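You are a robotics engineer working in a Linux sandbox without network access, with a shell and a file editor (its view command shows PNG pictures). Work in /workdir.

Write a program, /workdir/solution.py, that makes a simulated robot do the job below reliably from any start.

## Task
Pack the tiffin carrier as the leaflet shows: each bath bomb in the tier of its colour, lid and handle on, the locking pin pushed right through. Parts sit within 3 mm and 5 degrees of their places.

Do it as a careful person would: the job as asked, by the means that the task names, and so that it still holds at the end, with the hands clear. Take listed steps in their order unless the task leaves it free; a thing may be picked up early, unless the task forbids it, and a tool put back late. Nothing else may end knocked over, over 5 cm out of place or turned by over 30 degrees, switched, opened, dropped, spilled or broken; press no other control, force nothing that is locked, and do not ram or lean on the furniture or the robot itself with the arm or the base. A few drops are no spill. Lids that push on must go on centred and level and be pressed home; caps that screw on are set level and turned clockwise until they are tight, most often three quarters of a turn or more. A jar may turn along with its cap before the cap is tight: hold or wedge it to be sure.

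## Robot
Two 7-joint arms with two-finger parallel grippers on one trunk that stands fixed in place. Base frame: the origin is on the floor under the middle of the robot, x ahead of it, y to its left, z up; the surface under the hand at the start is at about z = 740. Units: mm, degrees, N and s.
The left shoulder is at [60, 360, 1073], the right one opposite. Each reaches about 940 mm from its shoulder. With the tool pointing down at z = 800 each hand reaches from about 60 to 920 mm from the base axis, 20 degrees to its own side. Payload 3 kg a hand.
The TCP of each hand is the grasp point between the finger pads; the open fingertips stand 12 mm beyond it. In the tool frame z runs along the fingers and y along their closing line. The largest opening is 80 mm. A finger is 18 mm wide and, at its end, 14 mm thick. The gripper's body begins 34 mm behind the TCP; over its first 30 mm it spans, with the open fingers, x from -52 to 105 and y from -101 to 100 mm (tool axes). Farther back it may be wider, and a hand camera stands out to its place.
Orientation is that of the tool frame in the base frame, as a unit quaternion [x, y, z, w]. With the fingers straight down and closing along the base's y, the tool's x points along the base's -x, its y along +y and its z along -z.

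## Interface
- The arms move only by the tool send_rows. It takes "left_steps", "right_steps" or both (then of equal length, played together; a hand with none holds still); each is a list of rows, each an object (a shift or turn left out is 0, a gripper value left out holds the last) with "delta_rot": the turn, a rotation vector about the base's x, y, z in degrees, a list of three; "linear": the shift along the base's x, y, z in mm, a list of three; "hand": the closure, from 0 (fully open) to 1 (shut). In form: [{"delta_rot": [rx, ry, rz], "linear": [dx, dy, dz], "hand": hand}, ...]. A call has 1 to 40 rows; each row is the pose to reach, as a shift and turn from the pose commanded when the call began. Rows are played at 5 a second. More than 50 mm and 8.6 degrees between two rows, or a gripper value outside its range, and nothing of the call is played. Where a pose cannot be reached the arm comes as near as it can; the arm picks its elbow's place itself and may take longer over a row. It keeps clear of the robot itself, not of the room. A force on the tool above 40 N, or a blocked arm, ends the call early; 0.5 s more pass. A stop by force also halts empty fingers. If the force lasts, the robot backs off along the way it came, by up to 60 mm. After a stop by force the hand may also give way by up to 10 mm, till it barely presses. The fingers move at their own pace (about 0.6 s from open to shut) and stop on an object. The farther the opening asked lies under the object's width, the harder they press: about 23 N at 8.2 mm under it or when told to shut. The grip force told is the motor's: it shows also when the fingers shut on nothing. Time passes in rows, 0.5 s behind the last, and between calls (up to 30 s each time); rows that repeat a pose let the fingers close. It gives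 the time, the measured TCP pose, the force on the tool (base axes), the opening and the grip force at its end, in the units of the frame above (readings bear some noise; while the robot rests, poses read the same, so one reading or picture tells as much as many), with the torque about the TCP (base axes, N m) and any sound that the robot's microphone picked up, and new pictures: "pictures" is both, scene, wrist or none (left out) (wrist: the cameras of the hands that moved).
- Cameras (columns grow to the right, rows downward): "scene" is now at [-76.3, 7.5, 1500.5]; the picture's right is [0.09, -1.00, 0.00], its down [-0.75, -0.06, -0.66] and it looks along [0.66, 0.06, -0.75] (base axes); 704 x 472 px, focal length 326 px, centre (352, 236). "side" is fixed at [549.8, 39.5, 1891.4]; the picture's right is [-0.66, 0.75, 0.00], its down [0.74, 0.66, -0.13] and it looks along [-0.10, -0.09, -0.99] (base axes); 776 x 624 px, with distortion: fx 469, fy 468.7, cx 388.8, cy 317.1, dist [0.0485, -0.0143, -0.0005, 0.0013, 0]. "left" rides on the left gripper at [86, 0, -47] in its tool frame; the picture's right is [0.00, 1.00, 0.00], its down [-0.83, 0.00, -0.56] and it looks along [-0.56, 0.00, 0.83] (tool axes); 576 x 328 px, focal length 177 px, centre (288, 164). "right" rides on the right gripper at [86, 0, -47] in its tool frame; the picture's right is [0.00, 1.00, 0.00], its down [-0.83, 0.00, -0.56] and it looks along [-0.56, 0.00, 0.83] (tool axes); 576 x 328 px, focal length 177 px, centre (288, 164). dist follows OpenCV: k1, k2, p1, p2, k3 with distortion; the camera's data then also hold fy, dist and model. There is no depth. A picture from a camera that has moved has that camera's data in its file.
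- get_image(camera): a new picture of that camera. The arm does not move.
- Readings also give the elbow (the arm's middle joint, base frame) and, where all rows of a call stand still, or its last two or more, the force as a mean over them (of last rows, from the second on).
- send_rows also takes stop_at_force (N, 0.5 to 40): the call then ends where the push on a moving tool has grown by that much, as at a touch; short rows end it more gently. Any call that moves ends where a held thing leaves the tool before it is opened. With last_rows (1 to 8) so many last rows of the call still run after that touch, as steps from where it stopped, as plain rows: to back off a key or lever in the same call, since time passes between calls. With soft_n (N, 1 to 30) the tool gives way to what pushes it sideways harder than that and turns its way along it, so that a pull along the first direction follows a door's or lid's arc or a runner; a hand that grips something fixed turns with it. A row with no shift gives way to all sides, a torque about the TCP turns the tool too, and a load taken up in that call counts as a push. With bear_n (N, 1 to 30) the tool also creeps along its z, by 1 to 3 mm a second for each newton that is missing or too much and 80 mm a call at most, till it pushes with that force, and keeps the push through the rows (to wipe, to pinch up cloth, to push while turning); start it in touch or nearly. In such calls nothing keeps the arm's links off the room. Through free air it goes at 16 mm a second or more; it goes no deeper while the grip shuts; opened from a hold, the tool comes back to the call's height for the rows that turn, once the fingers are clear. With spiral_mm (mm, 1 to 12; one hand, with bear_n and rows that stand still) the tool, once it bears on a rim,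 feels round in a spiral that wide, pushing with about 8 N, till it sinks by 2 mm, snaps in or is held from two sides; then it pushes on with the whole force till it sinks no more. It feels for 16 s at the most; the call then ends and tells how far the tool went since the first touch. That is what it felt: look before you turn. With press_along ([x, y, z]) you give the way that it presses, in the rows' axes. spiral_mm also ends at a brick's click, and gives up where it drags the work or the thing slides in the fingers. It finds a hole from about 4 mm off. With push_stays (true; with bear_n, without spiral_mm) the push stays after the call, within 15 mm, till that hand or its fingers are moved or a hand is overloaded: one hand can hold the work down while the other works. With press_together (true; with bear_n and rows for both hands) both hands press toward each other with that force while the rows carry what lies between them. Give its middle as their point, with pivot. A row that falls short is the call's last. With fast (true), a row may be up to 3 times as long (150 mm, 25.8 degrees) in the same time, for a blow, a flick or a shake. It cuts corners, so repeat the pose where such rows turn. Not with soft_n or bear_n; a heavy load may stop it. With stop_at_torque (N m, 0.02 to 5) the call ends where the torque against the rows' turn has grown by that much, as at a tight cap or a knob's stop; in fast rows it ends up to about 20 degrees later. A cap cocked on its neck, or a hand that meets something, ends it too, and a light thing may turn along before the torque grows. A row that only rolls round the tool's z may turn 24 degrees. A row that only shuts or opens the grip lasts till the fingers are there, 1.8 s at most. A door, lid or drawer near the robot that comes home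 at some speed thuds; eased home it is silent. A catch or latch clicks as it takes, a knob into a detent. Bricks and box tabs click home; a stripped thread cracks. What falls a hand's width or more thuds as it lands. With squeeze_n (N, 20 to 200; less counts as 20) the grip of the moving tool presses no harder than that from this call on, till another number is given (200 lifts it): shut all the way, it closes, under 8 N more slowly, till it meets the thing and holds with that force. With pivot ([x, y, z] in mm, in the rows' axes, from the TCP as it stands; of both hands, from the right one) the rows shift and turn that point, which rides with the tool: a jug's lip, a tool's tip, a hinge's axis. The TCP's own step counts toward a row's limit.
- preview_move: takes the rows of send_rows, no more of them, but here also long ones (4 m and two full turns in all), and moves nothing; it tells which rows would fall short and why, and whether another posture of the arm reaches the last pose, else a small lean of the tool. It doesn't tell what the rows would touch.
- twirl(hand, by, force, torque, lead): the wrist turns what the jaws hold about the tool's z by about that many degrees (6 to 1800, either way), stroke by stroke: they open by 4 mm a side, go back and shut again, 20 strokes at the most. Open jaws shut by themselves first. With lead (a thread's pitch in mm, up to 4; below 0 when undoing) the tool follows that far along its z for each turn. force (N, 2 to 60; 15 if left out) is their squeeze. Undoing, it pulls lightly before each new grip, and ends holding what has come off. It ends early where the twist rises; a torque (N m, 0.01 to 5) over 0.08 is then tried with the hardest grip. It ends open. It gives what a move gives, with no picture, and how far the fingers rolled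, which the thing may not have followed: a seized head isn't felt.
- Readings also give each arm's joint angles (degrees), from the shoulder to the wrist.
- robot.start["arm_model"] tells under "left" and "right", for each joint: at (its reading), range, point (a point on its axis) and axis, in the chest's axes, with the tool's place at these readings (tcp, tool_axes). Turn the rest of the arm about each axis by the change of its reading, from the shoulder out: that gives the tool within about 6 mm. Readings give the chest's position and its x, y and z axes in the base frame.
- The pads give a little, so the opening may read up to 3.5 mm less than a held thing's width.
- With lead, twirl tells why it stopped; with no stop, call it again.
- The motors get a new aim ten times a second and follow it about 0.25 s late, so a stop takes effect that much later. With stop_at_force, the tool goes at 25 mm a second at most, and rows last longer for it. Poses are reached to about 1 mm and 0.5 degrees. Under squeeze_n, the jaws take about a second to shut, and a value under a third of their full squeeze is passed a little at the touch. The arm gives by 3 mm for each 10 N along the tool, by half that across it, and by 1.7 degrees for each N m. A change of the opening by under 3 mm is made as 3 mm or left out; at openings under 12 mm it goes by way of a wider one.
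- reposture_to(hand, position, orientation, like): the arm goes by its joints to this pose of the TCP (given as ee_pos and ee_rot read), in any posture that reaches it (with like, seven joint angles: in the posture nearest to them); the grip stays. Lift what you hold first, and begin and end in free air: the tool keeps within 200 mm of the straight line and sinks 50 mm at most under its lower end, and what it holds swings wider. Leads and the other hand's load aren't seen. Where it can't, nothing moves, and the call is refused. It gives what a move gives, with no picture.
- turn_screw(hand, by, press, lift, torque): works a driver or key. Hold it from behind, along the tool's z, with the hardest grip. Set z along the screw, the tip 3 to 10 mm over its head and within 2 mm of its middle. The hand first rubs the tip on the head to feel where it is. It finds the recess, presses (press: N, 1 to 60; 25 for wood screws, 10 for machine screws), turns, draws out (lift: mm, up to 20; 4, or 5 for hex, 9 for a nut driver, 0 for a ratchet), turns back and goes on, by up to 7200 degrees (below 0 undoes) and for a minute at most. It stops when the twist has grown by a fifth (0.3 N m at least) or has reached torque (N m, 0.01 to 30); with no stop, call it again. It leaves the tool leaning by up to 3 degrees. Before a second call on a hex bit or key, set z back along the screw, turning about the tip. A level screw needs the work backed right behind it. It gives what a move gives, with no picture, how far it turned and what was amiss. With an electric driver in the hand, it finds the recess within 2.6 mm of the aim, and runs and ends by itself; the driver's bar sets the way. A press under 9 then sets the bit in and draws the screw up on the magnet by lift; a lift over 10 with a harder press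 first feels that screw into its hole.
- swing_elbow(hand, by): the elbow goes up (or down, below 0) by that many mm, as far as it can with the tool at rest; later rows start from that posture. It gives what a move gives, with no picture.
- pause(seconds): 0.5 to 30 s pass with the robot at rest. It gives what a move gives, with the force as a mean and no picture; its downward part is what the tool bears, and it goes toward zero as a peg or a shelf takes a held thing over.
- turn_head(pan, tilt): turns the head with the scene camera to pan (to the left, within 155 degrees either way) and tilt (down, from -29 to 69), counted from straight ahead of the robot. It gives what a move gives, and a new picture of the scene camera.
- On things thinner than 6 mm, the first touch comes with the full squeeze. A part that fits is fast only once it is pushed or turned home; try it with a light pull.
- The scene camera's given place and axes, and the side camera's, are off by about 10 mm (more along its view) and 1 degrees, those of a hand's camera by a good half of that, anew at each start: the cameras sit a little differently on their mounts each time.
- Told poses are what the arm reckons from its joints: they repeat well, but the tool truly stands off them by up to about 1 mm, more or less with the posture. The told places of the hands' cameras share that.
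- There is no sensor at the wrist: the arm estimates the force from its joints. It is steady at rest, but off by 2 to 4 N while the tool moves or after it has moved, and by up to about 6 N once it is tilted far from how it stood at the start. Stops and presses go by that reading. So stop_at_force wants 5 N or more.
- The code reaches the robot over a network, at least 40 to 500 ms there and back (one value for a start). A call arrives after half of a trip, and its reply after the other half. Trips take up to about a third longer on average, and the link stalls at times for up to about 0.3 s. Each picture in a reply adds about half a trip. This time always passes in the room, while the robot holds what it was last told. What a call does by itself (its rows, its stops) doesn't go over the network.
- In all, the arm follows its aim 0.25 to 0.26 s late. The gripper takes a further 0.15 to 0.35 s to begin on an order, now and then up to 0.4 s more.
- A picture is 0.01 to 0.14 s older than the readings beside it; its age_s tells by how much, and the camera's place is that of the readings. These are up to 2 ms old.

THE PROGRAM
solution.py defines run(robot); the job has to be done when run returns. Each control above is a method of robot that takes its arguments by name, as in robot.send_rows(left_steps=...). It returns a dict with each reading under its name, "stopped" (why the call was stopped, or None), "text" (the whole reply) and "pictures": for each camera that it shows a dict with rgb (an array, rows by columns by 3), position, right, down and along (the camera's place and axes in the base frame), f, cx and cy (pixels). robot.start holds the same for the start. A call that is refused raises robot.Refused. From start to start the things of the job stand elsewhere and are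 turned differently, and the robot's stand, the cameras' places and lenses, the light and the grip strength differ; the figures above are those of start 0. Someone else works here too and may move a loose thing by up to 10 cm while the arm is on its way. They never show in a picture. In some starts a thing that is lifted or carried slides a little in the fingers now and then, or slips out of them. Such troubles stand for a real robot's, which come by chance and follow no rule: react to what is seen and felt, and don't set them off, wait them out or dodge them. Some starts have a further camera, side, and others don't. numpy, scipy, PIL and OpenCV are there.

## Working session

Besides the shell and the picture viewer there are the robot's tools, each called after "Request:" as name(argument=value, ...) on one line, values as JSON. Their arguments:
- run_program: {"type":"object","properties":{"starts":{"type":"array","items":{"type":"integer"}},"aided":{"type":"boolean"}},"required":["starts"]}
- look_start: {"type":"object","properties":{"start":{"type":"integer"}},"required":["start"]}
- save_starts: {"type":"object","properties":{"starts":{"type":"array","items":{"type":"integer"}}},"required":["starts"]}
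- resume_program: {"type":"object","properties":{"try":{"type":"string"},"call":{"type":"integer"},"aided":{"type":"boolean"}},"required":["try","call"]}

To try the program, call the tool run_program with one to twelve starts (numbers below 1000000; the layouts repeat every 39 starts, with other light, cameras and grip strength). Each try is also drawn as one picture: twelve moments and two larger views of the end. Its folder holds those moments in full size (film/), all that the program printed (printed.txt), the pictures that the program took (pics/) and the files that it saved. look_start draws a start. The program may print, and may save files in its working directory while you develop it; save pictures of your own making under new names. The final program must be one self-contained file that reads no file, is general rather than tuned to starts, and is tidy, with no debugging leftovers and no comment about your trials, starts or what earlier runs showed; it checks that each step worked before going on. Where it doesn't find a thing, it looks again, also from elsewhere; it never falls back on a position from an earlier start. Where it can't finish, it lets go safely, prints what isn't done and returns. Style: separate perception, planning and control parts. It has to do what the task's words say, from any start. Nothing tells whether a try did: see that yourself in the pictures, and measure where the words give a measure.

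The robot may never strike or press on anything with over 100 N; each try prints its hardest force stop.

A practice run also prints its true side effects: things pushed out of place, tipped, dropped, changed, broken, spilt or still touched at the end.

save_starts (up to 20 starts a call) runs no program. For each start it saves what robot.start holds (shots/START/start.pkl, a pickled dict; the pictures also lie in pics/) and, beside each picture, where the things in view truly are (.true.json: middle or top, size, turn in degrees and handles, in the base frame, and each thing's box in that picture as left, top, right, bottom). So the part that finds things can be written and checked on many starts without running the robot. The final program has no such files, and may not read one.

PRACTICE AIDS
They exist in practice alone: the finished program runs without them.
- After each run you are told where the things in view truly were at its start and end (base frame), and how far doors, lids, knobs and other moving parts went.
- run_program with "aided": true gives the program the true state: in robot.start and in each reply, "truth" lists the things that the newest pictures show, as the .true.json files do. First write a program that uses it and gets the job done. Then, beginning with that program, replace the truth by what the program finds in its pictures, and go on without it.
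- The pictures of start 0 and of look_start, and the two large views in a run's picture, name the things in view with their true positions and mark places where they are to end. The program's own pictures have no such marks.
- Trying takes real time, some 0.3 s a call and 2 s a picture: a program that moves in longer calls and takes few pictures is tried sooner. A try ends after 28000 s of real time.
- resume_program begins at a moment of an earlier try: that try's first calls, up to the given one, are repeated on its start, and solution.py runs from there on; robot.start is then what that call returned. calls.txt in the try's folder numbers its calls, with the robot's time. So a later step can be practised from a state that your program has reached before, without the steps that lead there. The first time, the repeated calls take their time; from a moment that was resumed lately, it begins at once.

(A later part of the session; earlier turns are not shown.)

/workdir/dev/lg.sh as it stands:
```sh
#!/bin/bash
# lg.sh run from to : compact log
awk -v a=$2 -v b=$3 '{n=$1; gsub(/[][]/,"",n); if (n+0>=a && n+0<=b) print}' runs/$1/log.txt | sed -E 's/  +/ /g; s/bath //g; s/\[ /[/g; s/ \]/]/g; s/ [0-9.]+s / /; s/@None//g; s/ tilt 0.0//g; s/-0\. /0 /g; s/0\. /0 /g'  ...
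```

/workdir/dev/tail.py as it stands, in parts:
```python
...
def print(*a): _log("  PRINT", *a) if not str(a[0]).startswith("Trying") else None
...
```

```bash
cd /workdir; echo "--7"; dev/lg.sh 027_start7 203 300 'slide True\|cpu' 170 | head -110
```

```text
--7
[203] grip left 40 -> 40.0 0.0
[205] pic [60] pink tier [533.8 176.3 740.] yaw 104.7 sup 0.83/156 ERR [0.8 -0.7 0.] 0.7
[205] in_tier 60 True [0.5 0.] ERR [0.7 -0.2 -0.8]
[205] ADVANCE pink tier None []
[206] grip left 16 -> 16.0 0.0
[206] route left [534. 176. 827.] [575. 187. 838.]
[207] go left [575. 187. 838.] [0.5 0.3] [-102 -41 122 125 52 45 -91] dq 122.0
[208] pic [61] pink tier [533.8 175.9 740.] yaw 104.2 sup 0.87/139 ERR [0.8 -1.1 0.] 0.2
[210] pic [61, 62] pink tier [533.4 175.8 740.] yaw 104.2 sup 0.86/288 ERR [0.4 -1.2 0.] 0.2
[212] grip left 0 -> 3.0 41.4
[214] pic [63] pink tier@left slip [0.6 -0.2 -0.1 -0.1 -0.2 -0.7] sup 0.73/153 ERR [-0.5 -1.4 0.4] -0.6
[214] ADVANCE pink tier left []
[214] route left [574. 186. 819.] [574. 186. 969.] [501. -3. 1068.] [501. -3. 978.]
[217] STOPPED send_rows stopped in row 1 (left hand): the held thing left the tool; the commanded pose is now the 
[217] SOUND ['heard: thud']
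[217] TROUBLE the left arm was stopped on its way: stopped in row 1 (left hand): the held thing left the tool; the commanded pose is now the measured one
[217] LOSE pink tier {'name': 'pink tier', 'centre': [457.0, -74.0, 759.0], 'size': [108.0, 88.0, 38.0], 'yaw': 141.0, 'tilt': 0, 'foot_top_z': [740.0, 778.0]}
[217] TROUBLE the pink tier has left the fingers
[217] ADVANCE pink tier None [pink tier]
[217] route left [501. -2. 1068.] [400 430 1330.]
[218] go left [400 430 1330.] [0.6 0.2] [-56 -39 26 111 16 104 -31] dq 44.0
[219] reposture left [-11.2 -32.9 -0.3 111.9 -0.3 100.8 -11.7]
[219] route right [400 -430 1330.] [422. -45. 942.]
[220] go right [422. -45. 942.] [0.4 0.4] [33 0 8 140 0 40 41] dq 8.0
[221] TRUEMOVE blue bomb [436. -115. 751. -9. 0.] -> [427. -136. 751. -14. 0.] tool [421.4 -45. 941.5]
[221] route right [421. -45. 942.] [518. -126. 942.]
[223] go right [518. -126. 942.] [0.4 0.4] [23 5 4 134 0 41 -72] dq 4.0
[224] FIND [64, 65] pink tier True ERR [-0.1 -0.5 0.] 88.8
[224] ADVANCE pink tier None []
[225] grip right 16 -> 16.0 0.0
[225] route right [517. -126. 942.] [489. -102. 838.]
[226] go right [489. -102. 838.] [0.6 0.4] [33 16 -2 137 0 26 -19] dq 2.0
[227] pic [66] pink tier [456.7 -74.8 740.] yaw 49.7 sup 0.65/117 ERR [-0.3 -0.8 0.] 88.7
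[229] pic [66, 67] pink tier [456.5 -74.9 740.] yaw 50.0 sup 0.61/238 ERR [-0.5 -0.9 0.] 89.0
[231] grip right 0 -> 3.0 41.0
[233] pic [68] pink tier@right slip [0.3 -0.7 3.5 0 -0.3 0.] sup 0.61/142 ERR [-0.3 -0.1 -0.6] 88.0 T1
[233] ADVANCE pink tier right [blue bomb]
[233] route right [488. -102. 818.] [488. -102. 968.] [496. 53. 1132.] [496. 53. 982.]
[236] go right [496. 53. 982.] [0.3 0.5] [38 15 6 113 -2 53 40] dq 6.0
[236] align [0 70 195.2]
[237] pic [69] frame [497.8 24.7 740.] yaw 3.8 sup 0.73/139 ERR [0.8 0.7 -0.1] -1.2
[237] pic [69] pink tier@right slip [0.2 -0.7 3. -0.1 -0.3 -0.1] sup 0.61/140 ERR [-0.7 -0.7 -0.7] 88.7
[239] pic [70] frame [497.5 24.5 740.] yaw 4.2 sup 0.79/138 ERR [0.5 0.5 -0.1] -0.8
[239] pic [70] pink tier@right slip [0.2 -0.6 2.9 0.1 -0.3 -0.2] sup 0.59/141 ERR [-0.2 -0.3 -0.4] 88.9
[239] left [-0.5 -0.4 -0.4 -0.2 0.1 0.3]
[240] align [0 0 170.2]
[241] pic [71] frame [497.1 23.8 740.] yaw 4.3 sup 0.80/109 ERR [0.1 -0.2 -0.1] -0.7
[241] pic [71] pink tier@right slip [0.1 -0.7 3.2 -0.1 -0.3 0.1] sup 0.62/126 ERR [-0.5 -0.4 -0.8] 88.6
[243] pic [72] frame [496.8 23.9 740.] yaw 4.6 sup 0.83/110 ERR [-0.2 -0.1 -0.1] -0.4
[243] pic [72] pink tier@right slip [0 -0.7 3.5 0 -0.3 -0.4] sup 0.60/129 ERR [-1.1 -0.4 0.] 89.0
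[243] left [-0.1 0.3 -0.8 -0.3 0.1 -0.4]
[245] pic [73] frame [496.6 23.9 740.] yaw 4.6 sup 0.85/118 ERR [-0.4 -0.1 -0.1] -0.4
[245] pic [73] pink tier@right slip [0.3 -0.9 3.3 0 -0.3 0.1] sup 0.63/117 ERR [-1.1 -0.5 -0.2] 88.5
[245] at [0.3 -0.4 155.8]
[247] pic [74] frame [497.1 24.7 740.] yaw 5.0 sup 0.75/201 ERR [0.1 0.7 -0.1] 0.0
[247] pic [74] pink tier@right slip [-0.1 -0.5 3.3 0 -0.3 -0.7] sup 0.52/87 ERR [-0.5 -0.6 -0.1] 89.3
[247] at [0.4 -0.2 73.9]
[248] grip right 11.8 -> 11.8 0.0
[250] pic [75] frame [497.1 24.2 740.] yaw 4.7 sup 0.75/276 ERR [0.1 0.2 -0.1] -0.3
[250] track 0.7052631578947368 [75] pink tier@frame [0.8 -0.6 73.9] yaw 0.1 tilt 0.3 sup 0.71/90 ERR [0.1 -0.4 -0.1] 88.8
[250] ADVANCE blue bomb None [blue bomb]
[250] route right [501. -18. 915.] [501. -18. 955.] [354. -115. 942.]
[252] go right [354. -115. 942.] [0.3 0.4] [36 -16 4 158 2 38 38] dq 4.0
[253] route right [354. -115. 942.] [450 -196. 942.]
[257] go right [450 -196. 942.] [0.4 0.2] [40 -10 -18 151 -5 38 -74] dq 18.0
[258] FIND [76, 77] blue bomb True ERR [-0.1 -0.2 -0.8]
[258] ADVANCE blue bomb None []
[259] grip right 62 -> 61.8 0.0
[259] route right [450 -196. 942.] [427. -137. 860.] [427. -137. 820.]
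[261] go right [427. -137. 820.] [0.7 0.3] [48 12 -15 150 10 19 -112] dq 17.0
[262] pic [78] blue bomb [427.5 -137.3 740.] yaw -4.6 sup 0.91/63 ERR [0.5 -0.3 -0.8]
[264] pic [78, 79] blue bomb [427.8 -137.3 740.] yaw -4.8 sup 0.92/137 ERR [0.8 -0.3 -0.8]
[266] grip right 0 -> 47.2 40.5
[268] pic [80] blue bomb@right slip [-0.1 -0.2 -0.2 0 1.5 0.] sup 0.86/60 ERR [0.8 -0.9 -0.]
[268] ADVANCE blue bomb right []
[268] route right [428. -138. 799.] [428. -138. 1019.] [321. 357. 866.] [321. 357. 826.]
[271] STOPPED send_rows stopped in row 3 (right hand): the held thing left the tool; the commanded pose is now the
[271] TROUBLE the right arm was stopped on its way: stopped in row 3 (right hand): the held thing left the tool; the commanded pose is now the measured one
[271] LOSE blue bomb {'name': 'blue bomb', 'centre': [318.0, 359.0, 758.0], 'size': [49.0, 49.0, 22.0], 'yaw': -7.0, 'tilt': 0, 'foot_top_z': [747.0, 769.0]}
[271] TROUBLE the blue bomb has left the fingers
[271] ADVANCE blue bomb None [blue bomb]
[271] route right [321. 356. 826.] [400 -430 1330.]
[273] go right [400 -430 1330.] [0.7 0.2] [32 -39 -26 111 -16 104 8] dq 44.0
[274] reposture right [-11.1 -33.1 -0.4 112.1 -0.2 100.7 -11.2]
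[274] route left [400 431. 1330.] [257. 247. 1008.]
[275] go left [257. 247. 1008.] [0.5 0.2] [-7 -76 39 174 38 81 57] dq 39.0
[276] route left [258. 247. 1008.] [440 313. 1008.]
[278] go left [440 313. 1008.] [0.3 0.2] [29 -26 -22 153 -12 52 -184] dq 22.0
[279] FIND [81, 82] blue bomb True ERR [-9.6 27. -7.8]
[279] ADVANCE blue bomb None []
[280] grip right 62 -> 62.5 0.0
[280] route left [440 314. 1008.] [400 430 1330.]
[282] go left [400 430 1330.] [0.7 0.2] [-21 -33 6 112 4 101 -16] dq 10.0
[282] route right [400 -430 1330.] [308. 386. 820.]
[286] go right [308. 386. 820.] [0.4 0.3] [57 69 29 52 -30 66 -102] dq 30.0
[287] pic [83] blue bomb [308.4 386. 740.] yaw -176.0 sup 0.09/18 ERR [-9.6 27. -7.8]
[289] pic [83, 84] blue bomb [308.4 386. 740.] yaw -176.0 sup 0.10/35 ERR [-9.6 27. -7.8]
[290] STOPPED send_rows stopped in row 4 (right hand): the force on the tool changed by as much as was asked; the 
[290] slide False miss [0.1 0.2 -16.6 0.2 -0.1 0.1] F [0.1 0.8 0.4]
[291] TROUBLE the hand met something on its way to the blue bomb
[291] ADVANCE blue bomb None []
[292] grip right 62 -> 62.5 0.0
[292] route right [308. 386. 819.] [308. 386. 860.] [308. 386. 820.]
[294] go right [308. 386. 820.] [0.2 0.4] [67 65 9 53 -10 62 31] dq 10.0
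[295] pic [85] blue bomb [308.4 386. 740.] yaw -176.0 sup 0.12/20 ERR [-9.6 27. -7.8]
[297] pic [85, 86] blue bomb [314.1 385.8 740.] yaw -175.9 sup 0.59/27 ERR [-3.9 26.8 -7.8]
[298] STOPPED send_rows stopped in row 5 (right hand): the force on the tool changed by as much as was asked; the 
[298] slide False miss [3.4 -0.4 -16.3 0.2 0.2 -0.2] F [0.2 1.1 1.3]
[299] TROUBLE the hand met something on its way to the blue bomb
[299] ADVANCE blue bomb None []
```

```bash
cd /workdir; echo "--6"; dev/lg.sh 027_start6 160 225 'slide True\|cpu\|FIND_IN\|ADVANCE' 140 | head -64; grep -h TRUEMOVE runs/027_start6/log.txt; dev/lg.sh 027_start6 40 50 'slide' 100 | grep -v '^ ' | head -20; python dev/show.py 027_start4 85 86 90 sc=2 cols=3 box=170,60,406,328
```

```text
--6
[163] go left [487. 13. 820.] [0.7 0.3] [12 28 26 126 -23 31 -105] dq 28.0
[164] pic [54] pink bomb [486.7 13.7 740.] yaw 79.2 sup 0.89/69 ERR [-0.3 0.7 -0.8]
[166] pic [54, 55] pink bomb [487.2 13.6 740.] yaw 79.2 sup 0.90/150 ERR [0.2 0.6 -0.8]
[168] grip left 0 -> 47.3 38.0
[170] pic [56] pink bomb@left slip [-0.1 -0.6 -0.1 -0.6 0.9 -0.1] sup 0.81/69 ERR [0.1 0.2 -0.9]
[170] route left [487. 14. 799.] [487. 14. 839.] [723. 353. 976.] [723. 353. 826.]
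[174] go left [723. 353. 826.] [0.6 0.2] [-16 41 18 99 -18 44 -151] dq 19.0
[174] align [0 0 62.]
[175] pic [57] pink tier [723.9 354. 740.] yaw -62.0 sup 0.81/138 ERR [0.9 0 0.] 0.0
[175] TROUBLE the pink bomb can't be made out in the hand
[176] route left [722. 354. 838.] [724. 353. 866.] [724. 353. 826.]
[178] go left [724. 353. 826.] [0.8 0.2] [-16 41 18 99 -18 45 -150] dq 19.0
[178] align [0 0 62.]
[179] pic [58] pink tier [723.6 354.1 740.] yaw -61.9 sup 0.82/137 ERR [0.6 0.1 0.] 0.1
[179] TROUBLE the pink bomb can't be made out in the hand
[180] route left [724. 354. 837.] [724. 354. 866.] [724. 354. 826.]
[182] go left [724. 354. 826.] [0.6 0.2] [-16 41 19 99 -18 45 -150] dq 19.0
[182] align [0 0 62.]
[183] pic [59] pink tier [723.5 354.2 740.] yaw -62.0 sup 0.82/137 ERR [0.5 0.2 0.] -0.0
[183] TROUBLE the pink bomb can't be made out in the hand
[184] route left [724. 354. 838.] [724. 354. 866.] [724. 354. 826.]
[187] go left [724. 354. 826.] [0.5 0.2] [-17 41 19 99 -18 44 -151] dq 19.0
[187] align [0 0 62.]
[188] pic [60] pink tier [723.7 354. 740.] yaw -62.1 sup 0.82/137 ERR [0.7 0 0.] -0.1
[188] TROUBLE the pink bomb can't be made out in the hand
[189] route left [724. 353. 838.] [724. 353. 928.] [480 -1. 889.] [480 -1. 799.]
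[192] go left [480 -1. 799.] [0.6 0.5] [13 31 26 124 -25 30 -102] dq 27.0
[192] align [480 0 775.]
[193] pic [61] pink bomb@left slip [0.9 -0.7 4.9 -0.7 3.5 -0.2] sup 0.73/74 ERR [2.3 1.3 1.6]
[195] pic [62] pink bomb@left slip [0.5 -0.4 5.3 -0.2 3.8 -0.2] sup 0.72/75 ERR [2.6 1.1 0.6] T3
[195] left [0.4 -0.2 0.6 -0.7 0.1 -0.2]
[196] STOPPED send_rows stopped in row 9 (left hand): the force on the tool changed by as much as was asked; the c
[196] slide False miss [0.3 0.7 -2.7 -0.1 0 -0.2] F [-1.4 0.6 0.1]
[197] pic [63] pink bomb@left slip [0.6 -0.4 5.1 -0.8 4.9 -0.2] sup 0.71/74 ERR [2.9 1. 0.9] T2
[198] grip left 49.9 -> 49.9 0.1
[200] pic [64] pink bomb [478.1 -1.6 740.] yaw 79.7 sup 0.87/65 ERR [1.1 0.4 -0.8]
[201] grip left 62 -> 61.9 0.1
[201] route left [483. -1. 827.] [478. -2. 820.]
[202] go left [478. -2. 820.] [0.7 0.2] [12 28 27 125 -25 32 -102] dq 29.0
[203] pic [65] pink bomb [477.8 -2. 740.] yaw 79.3 sup 0.89/68 ERR [0.8 0 -0.8]
[205] pic [65, 66] pink bomb [478.1 -1.8 740.] yaw 78.6 sup 0.84/149 ERR [1.1 0.2 -0.8]
[207] grip left 0 -> 47.3 37.6
[209] pic [67] pink bomb@left slip [-0.1 -0.6 -0.1 -0.3 0.8 -0.2] sup 0.82/68 ERR [0.7 1.1 -0.3]
[209] route left [478. -2. 800.] [478. -2. 840.] [724. 353. 976.] [724. 353. 826.]
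[211] STOPPED send_rows stopped in row 4 (left hand): the held thing left the tool; the commanded pose is now the 
[211] TROUBLE the left arm was stopped on its way: stopped in row 4 (left hand): the held thing left the tool; the commanded pose is now the
[211] LOSE pink bomb {'name': 'pink bomb', 'centre': [518.0, 55.0, 751.0], 'size': [49.0, 49.0, 22.0], 'yaw': 119.0, 'tilt': 0, 'foot_top_z'
[211] TROUBLE the pink bomb has left the fingers
[211] route left [541. 90 875.] [459. 91. 942.]
[213] go left [459. 91. 942.] [0.7 0.2] [13 0 21 140 0 40 34] dq 21.0
[214] route left [459. 90 942.] [618. 63. 942.]
[216] go left [618. 63. 942.] [0.3 0.4] [-4 27 35 107 -19 52 -160] dq 35.0
[217] FIND [68, 69] pink bomb True ERR [0.6 0.1 -0.8]
[218] grip left 62 -> 62.1 0.1
[218] route left [618. 63. 942.] [519. 55. 820.]
[219] go left [519. 55. 820.] [0.6 0.1] [8 27 24 126 -22 30 -109] dq 26.0
[220] pic [70] pink bomb [518.8 55.5 740.] yaw -177.0 sup 0.90/68 ERR [0.8 0.5 -0.8]
[222] pic [70, 71] pink bomb [519. 55.5 740.] yaw -177.3 sup 0.90/148 ERR [1. 0.5 -0.8]
[224] grip left 0 -> 47.6 36.9
[48]   TRUEMOVE yellow tier [ 562.  288.  759. -121.    0.] -> [ 520.  357.  759. -124.    0.] tool [567.6 272.1 817.1]
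[41] go right [570 116. 817.] [0.5 0.5] [33 46 12 90 -12 45 -20] dq 12.0
[42] route right [570 116. 817.] [400 -430 1330.]
[44] go right [400 -430 1330.] [0.7 0.4] [5 -34 -10 112 -6 101 -5] dq 17.0
[44] route left [400 430 1330.] [567. 272. 857.] [567. 272. 817.]
[47] go left [567. 272. 817.] [0.7 0.3] [6 21 4 134 -3 25 -58] dq 4.0
[48] TRUEMOVE yellow tier [562. 288. 759. -121. 0.] -> [520 357. 759. -124. 0.] tool [567.6 272.1 81
[48] route left [568. 272. 817.] [568. 272. 857.] [567. 303. 857.] [567. 303. 817.]
```

View /workdir/dev/m0.png

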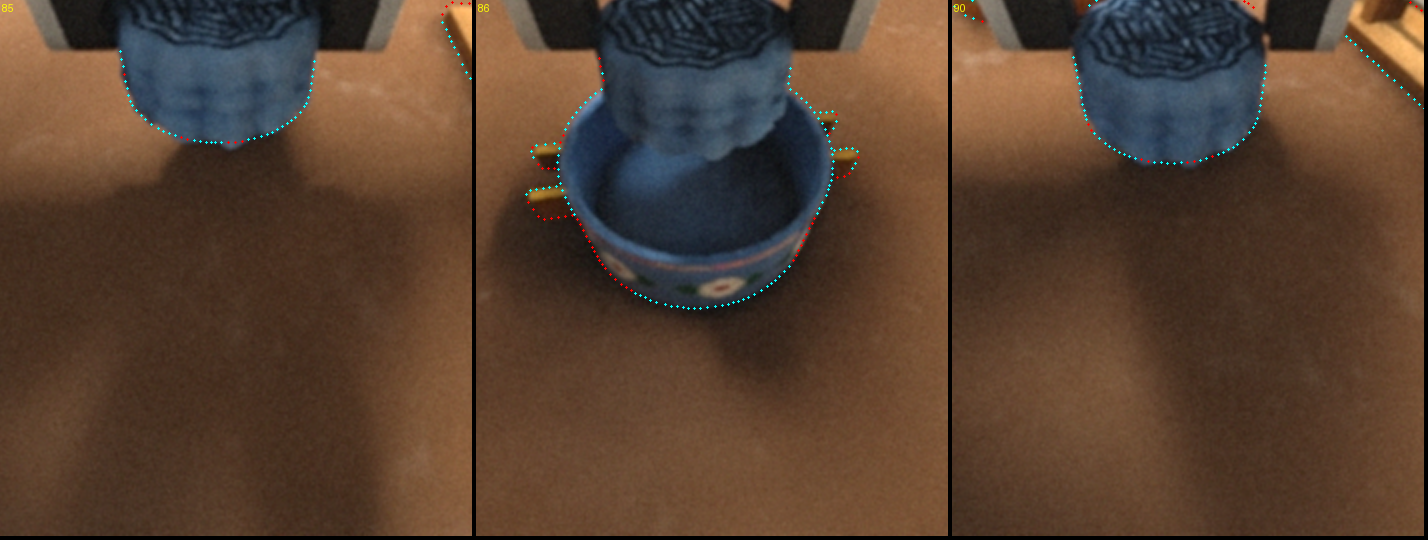

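```bash
cd /workdir; grep -h "lid@" runs/027_start1/log.txt | head -3 | cut -c1-100; grep -h "in_tier" runs/02[67]*/log.txt | sed -E 's/.*(True|False)//' | tr -d '\n' | tr -s ' '; echo; for r in runs/02[67]*; do python - $r <<'EOF'
import re,sys
o=[];last={}
for l in open(sys.argv[1]+'/log.txt'):
    m=re.search(r'\[(\d+)\] +pic \[[^\]]*\] (.*)@(left|right) slip \[(.*?)\]',l)
    if m:
        v=[float(x) for x in m[4].split()]; p=last.get(m[2],[0]*6)
        if max(abs(a-b) for a,b in zip(v[:3],p))>2 or max(abs(a-b) for a,b in zip(v[3:],p[3:]))>3: o.append(f"{m[1]} {m[2]} {v}")
        last[m[2]]=v
    if 'grip' in l and ' 0 ->' in l: last={}
print(sys.argv[1][5:],o)
EOF
done; i=$(grep -h "\] lid@None" runs/027_start1/log.txt | head -1 | sed -E 's/.*pic \[([0-9]+).*/\1/'); python dev/show.py 027_start1 $i $((i+1)) $((i+2)) sc=3 cols=3 box=200,20,376,230 raw=1
```

```text
   lid@None [ 425.5 -218.   740. ] yaw -161.3 tilt 0.0 
[275]     pic [84] lid@None [ 423.8 -217.7  740. ] yaw -161.1 tilt 0.0 sup 0.97/150 ERR [-2.2  0.3 -
[277]     pic [84, 85] lid@None [ 423.6 -218.   740. ] yaw -161.1 tilt 0.0 sup 0.98/330 ERR [-2.4 -0
 [0. 0.] ERR [-0.2 -0.7 -0.8] [ 0. -0.5] ERR [-0.1 -0.5 -0.8] [0. 0.] ERR [ 0.2 -0.4 -0.8] [ 0.5 -1. ] ERR [-0.7 -0.3 -0.8] [0.5 1. ] ERR [ 0.3 0. -0.8] [0. 0.5] ERR [-0.3 -0.1 -0.8] [0. 0.5] ERR [-0.5 -0.3 -0.8] [0. 0.] ERR [ 0.3 -0.5 -0.8] [0. 1.] ERR [-1.1 -0.6 -0.8] [-0.5 -2. ] ERR [-1.3 0.2 -0.8] [-0.5 -0.5] ERR [-2.3 -0.2 -0.8] [-0.5 0.5] ERR [-1.7 -1.2 -0.8] [-0.5 1.5] ERR [-0.1 -0.7 -0.8] [0. 1.] ERR [ 2.4 -0.4 -0.8] [-1. -2.] ERR [ 2.4 -0.3 -0.8] [0. 0.] ERR [ 0.4 0.1 -0.8] [0.5 0.5] ERR [ 0.5 -1. -0.8] [0.5 1. ] ERR [-0.2 -0.7 -0.8] [1. 0.] ERR [ 0.7 -1.1 -0.8] [1. 0.5] ERR [ 1.3 0.3 -0.8] [-0.5 0. ] ERR [-0.4 0.1 -0.8] [-0.5 -0.5] ERR [ 0.7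 -0.2 -0.8] [-0.5 0.5] ERR [-0.8 0. -0.8] [0.5 0.5] ERR [-0.9 -1.5 -0.8] [-0.5 -0.5] ERR [ 0. -0.7 -0.8] [ 0. -0.5] ERR [-0.9 0.8 -0.8] [ 0.5 -0.5] ERR [ 0.5 0.5 -0.8] [0. 0.5] ERR [-0. -0.1 -0.8] [-1. 0.5] ERR [ 0.5 -0.3 -0.8] [-0.5 0. ] ERR [ 0.9 -1.5 -0.8] [0.5 0. ] ERR [ 0.7 -0.2 -0.8]
026_start3 []
026_start6 ['223 blue bath bomb [0.4, 0.6, 0.3, 0.5, -0.6, 0.1]', '299 handle [-0.5, 0.2, -1.2, 0.4, -4.3, -0.1]', '348 locking pin [-0.3, 0.2, -0.5, -0.2, -3.6, 0.3]']
027_start1 ['144 yellow tier [-0.4, -0.0, 3.1, 0.4, -1.2, -0.9]']
027_start2 ['173 yellow tier [0.6, -1.2, 2.9, -0.4, -1.2, 0.4]', '317 lid [1.9, -0.7, 0.1, -0.5, -2.1, 0.0]']
027_start4 ['237 pink tier [0.3, -0.5, 3.7, -4.4, 0.3, -0.9]', '241 pink tier [0.3, -0.6, 3.5, -0.6, 0.4, -0.2]', '299 blue bath bomb [0.5, -0.6, 5.5, -0.1, 1.5, -0.0]', '322 blue bath bomb [1.1, -0.6, 3.8, 0.1, 0.3, 0.0]', '372 lid [0.1, -0.9, 3.8, -0.1, -0.1, 0.1]']
027_start5 ['146 yellow tier [1.1, 0.6, 4.0, 2.8, -1.0, 1.7]', '252 blue tier [-0.2, -0.5, 2.9, -1.2, -0.1, -0.4]']
027_start6 ['193 pink bath bomb [0.9, -0.7, 4.9, -0.7, 3.5, -0.2]', '230 pink bath bomb [-0.0, -0.6, 0.8, -1.2, -1.9, -0.1]', '358 handle [1.0, -0.0, -1.7, 0.3, -4.8, -0.0]']
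027_start7 ['115 green tier [-0.7, 0.8, 3.6, 0.6, -1.2, 1.7]', '121 green tier [-0.1, 0.4, 0.8, 2.1, -0.6, 0.8]', '233 pink tier [0.3, -0.7, 3.5, 0.0, -0.3, 0.0]']
```

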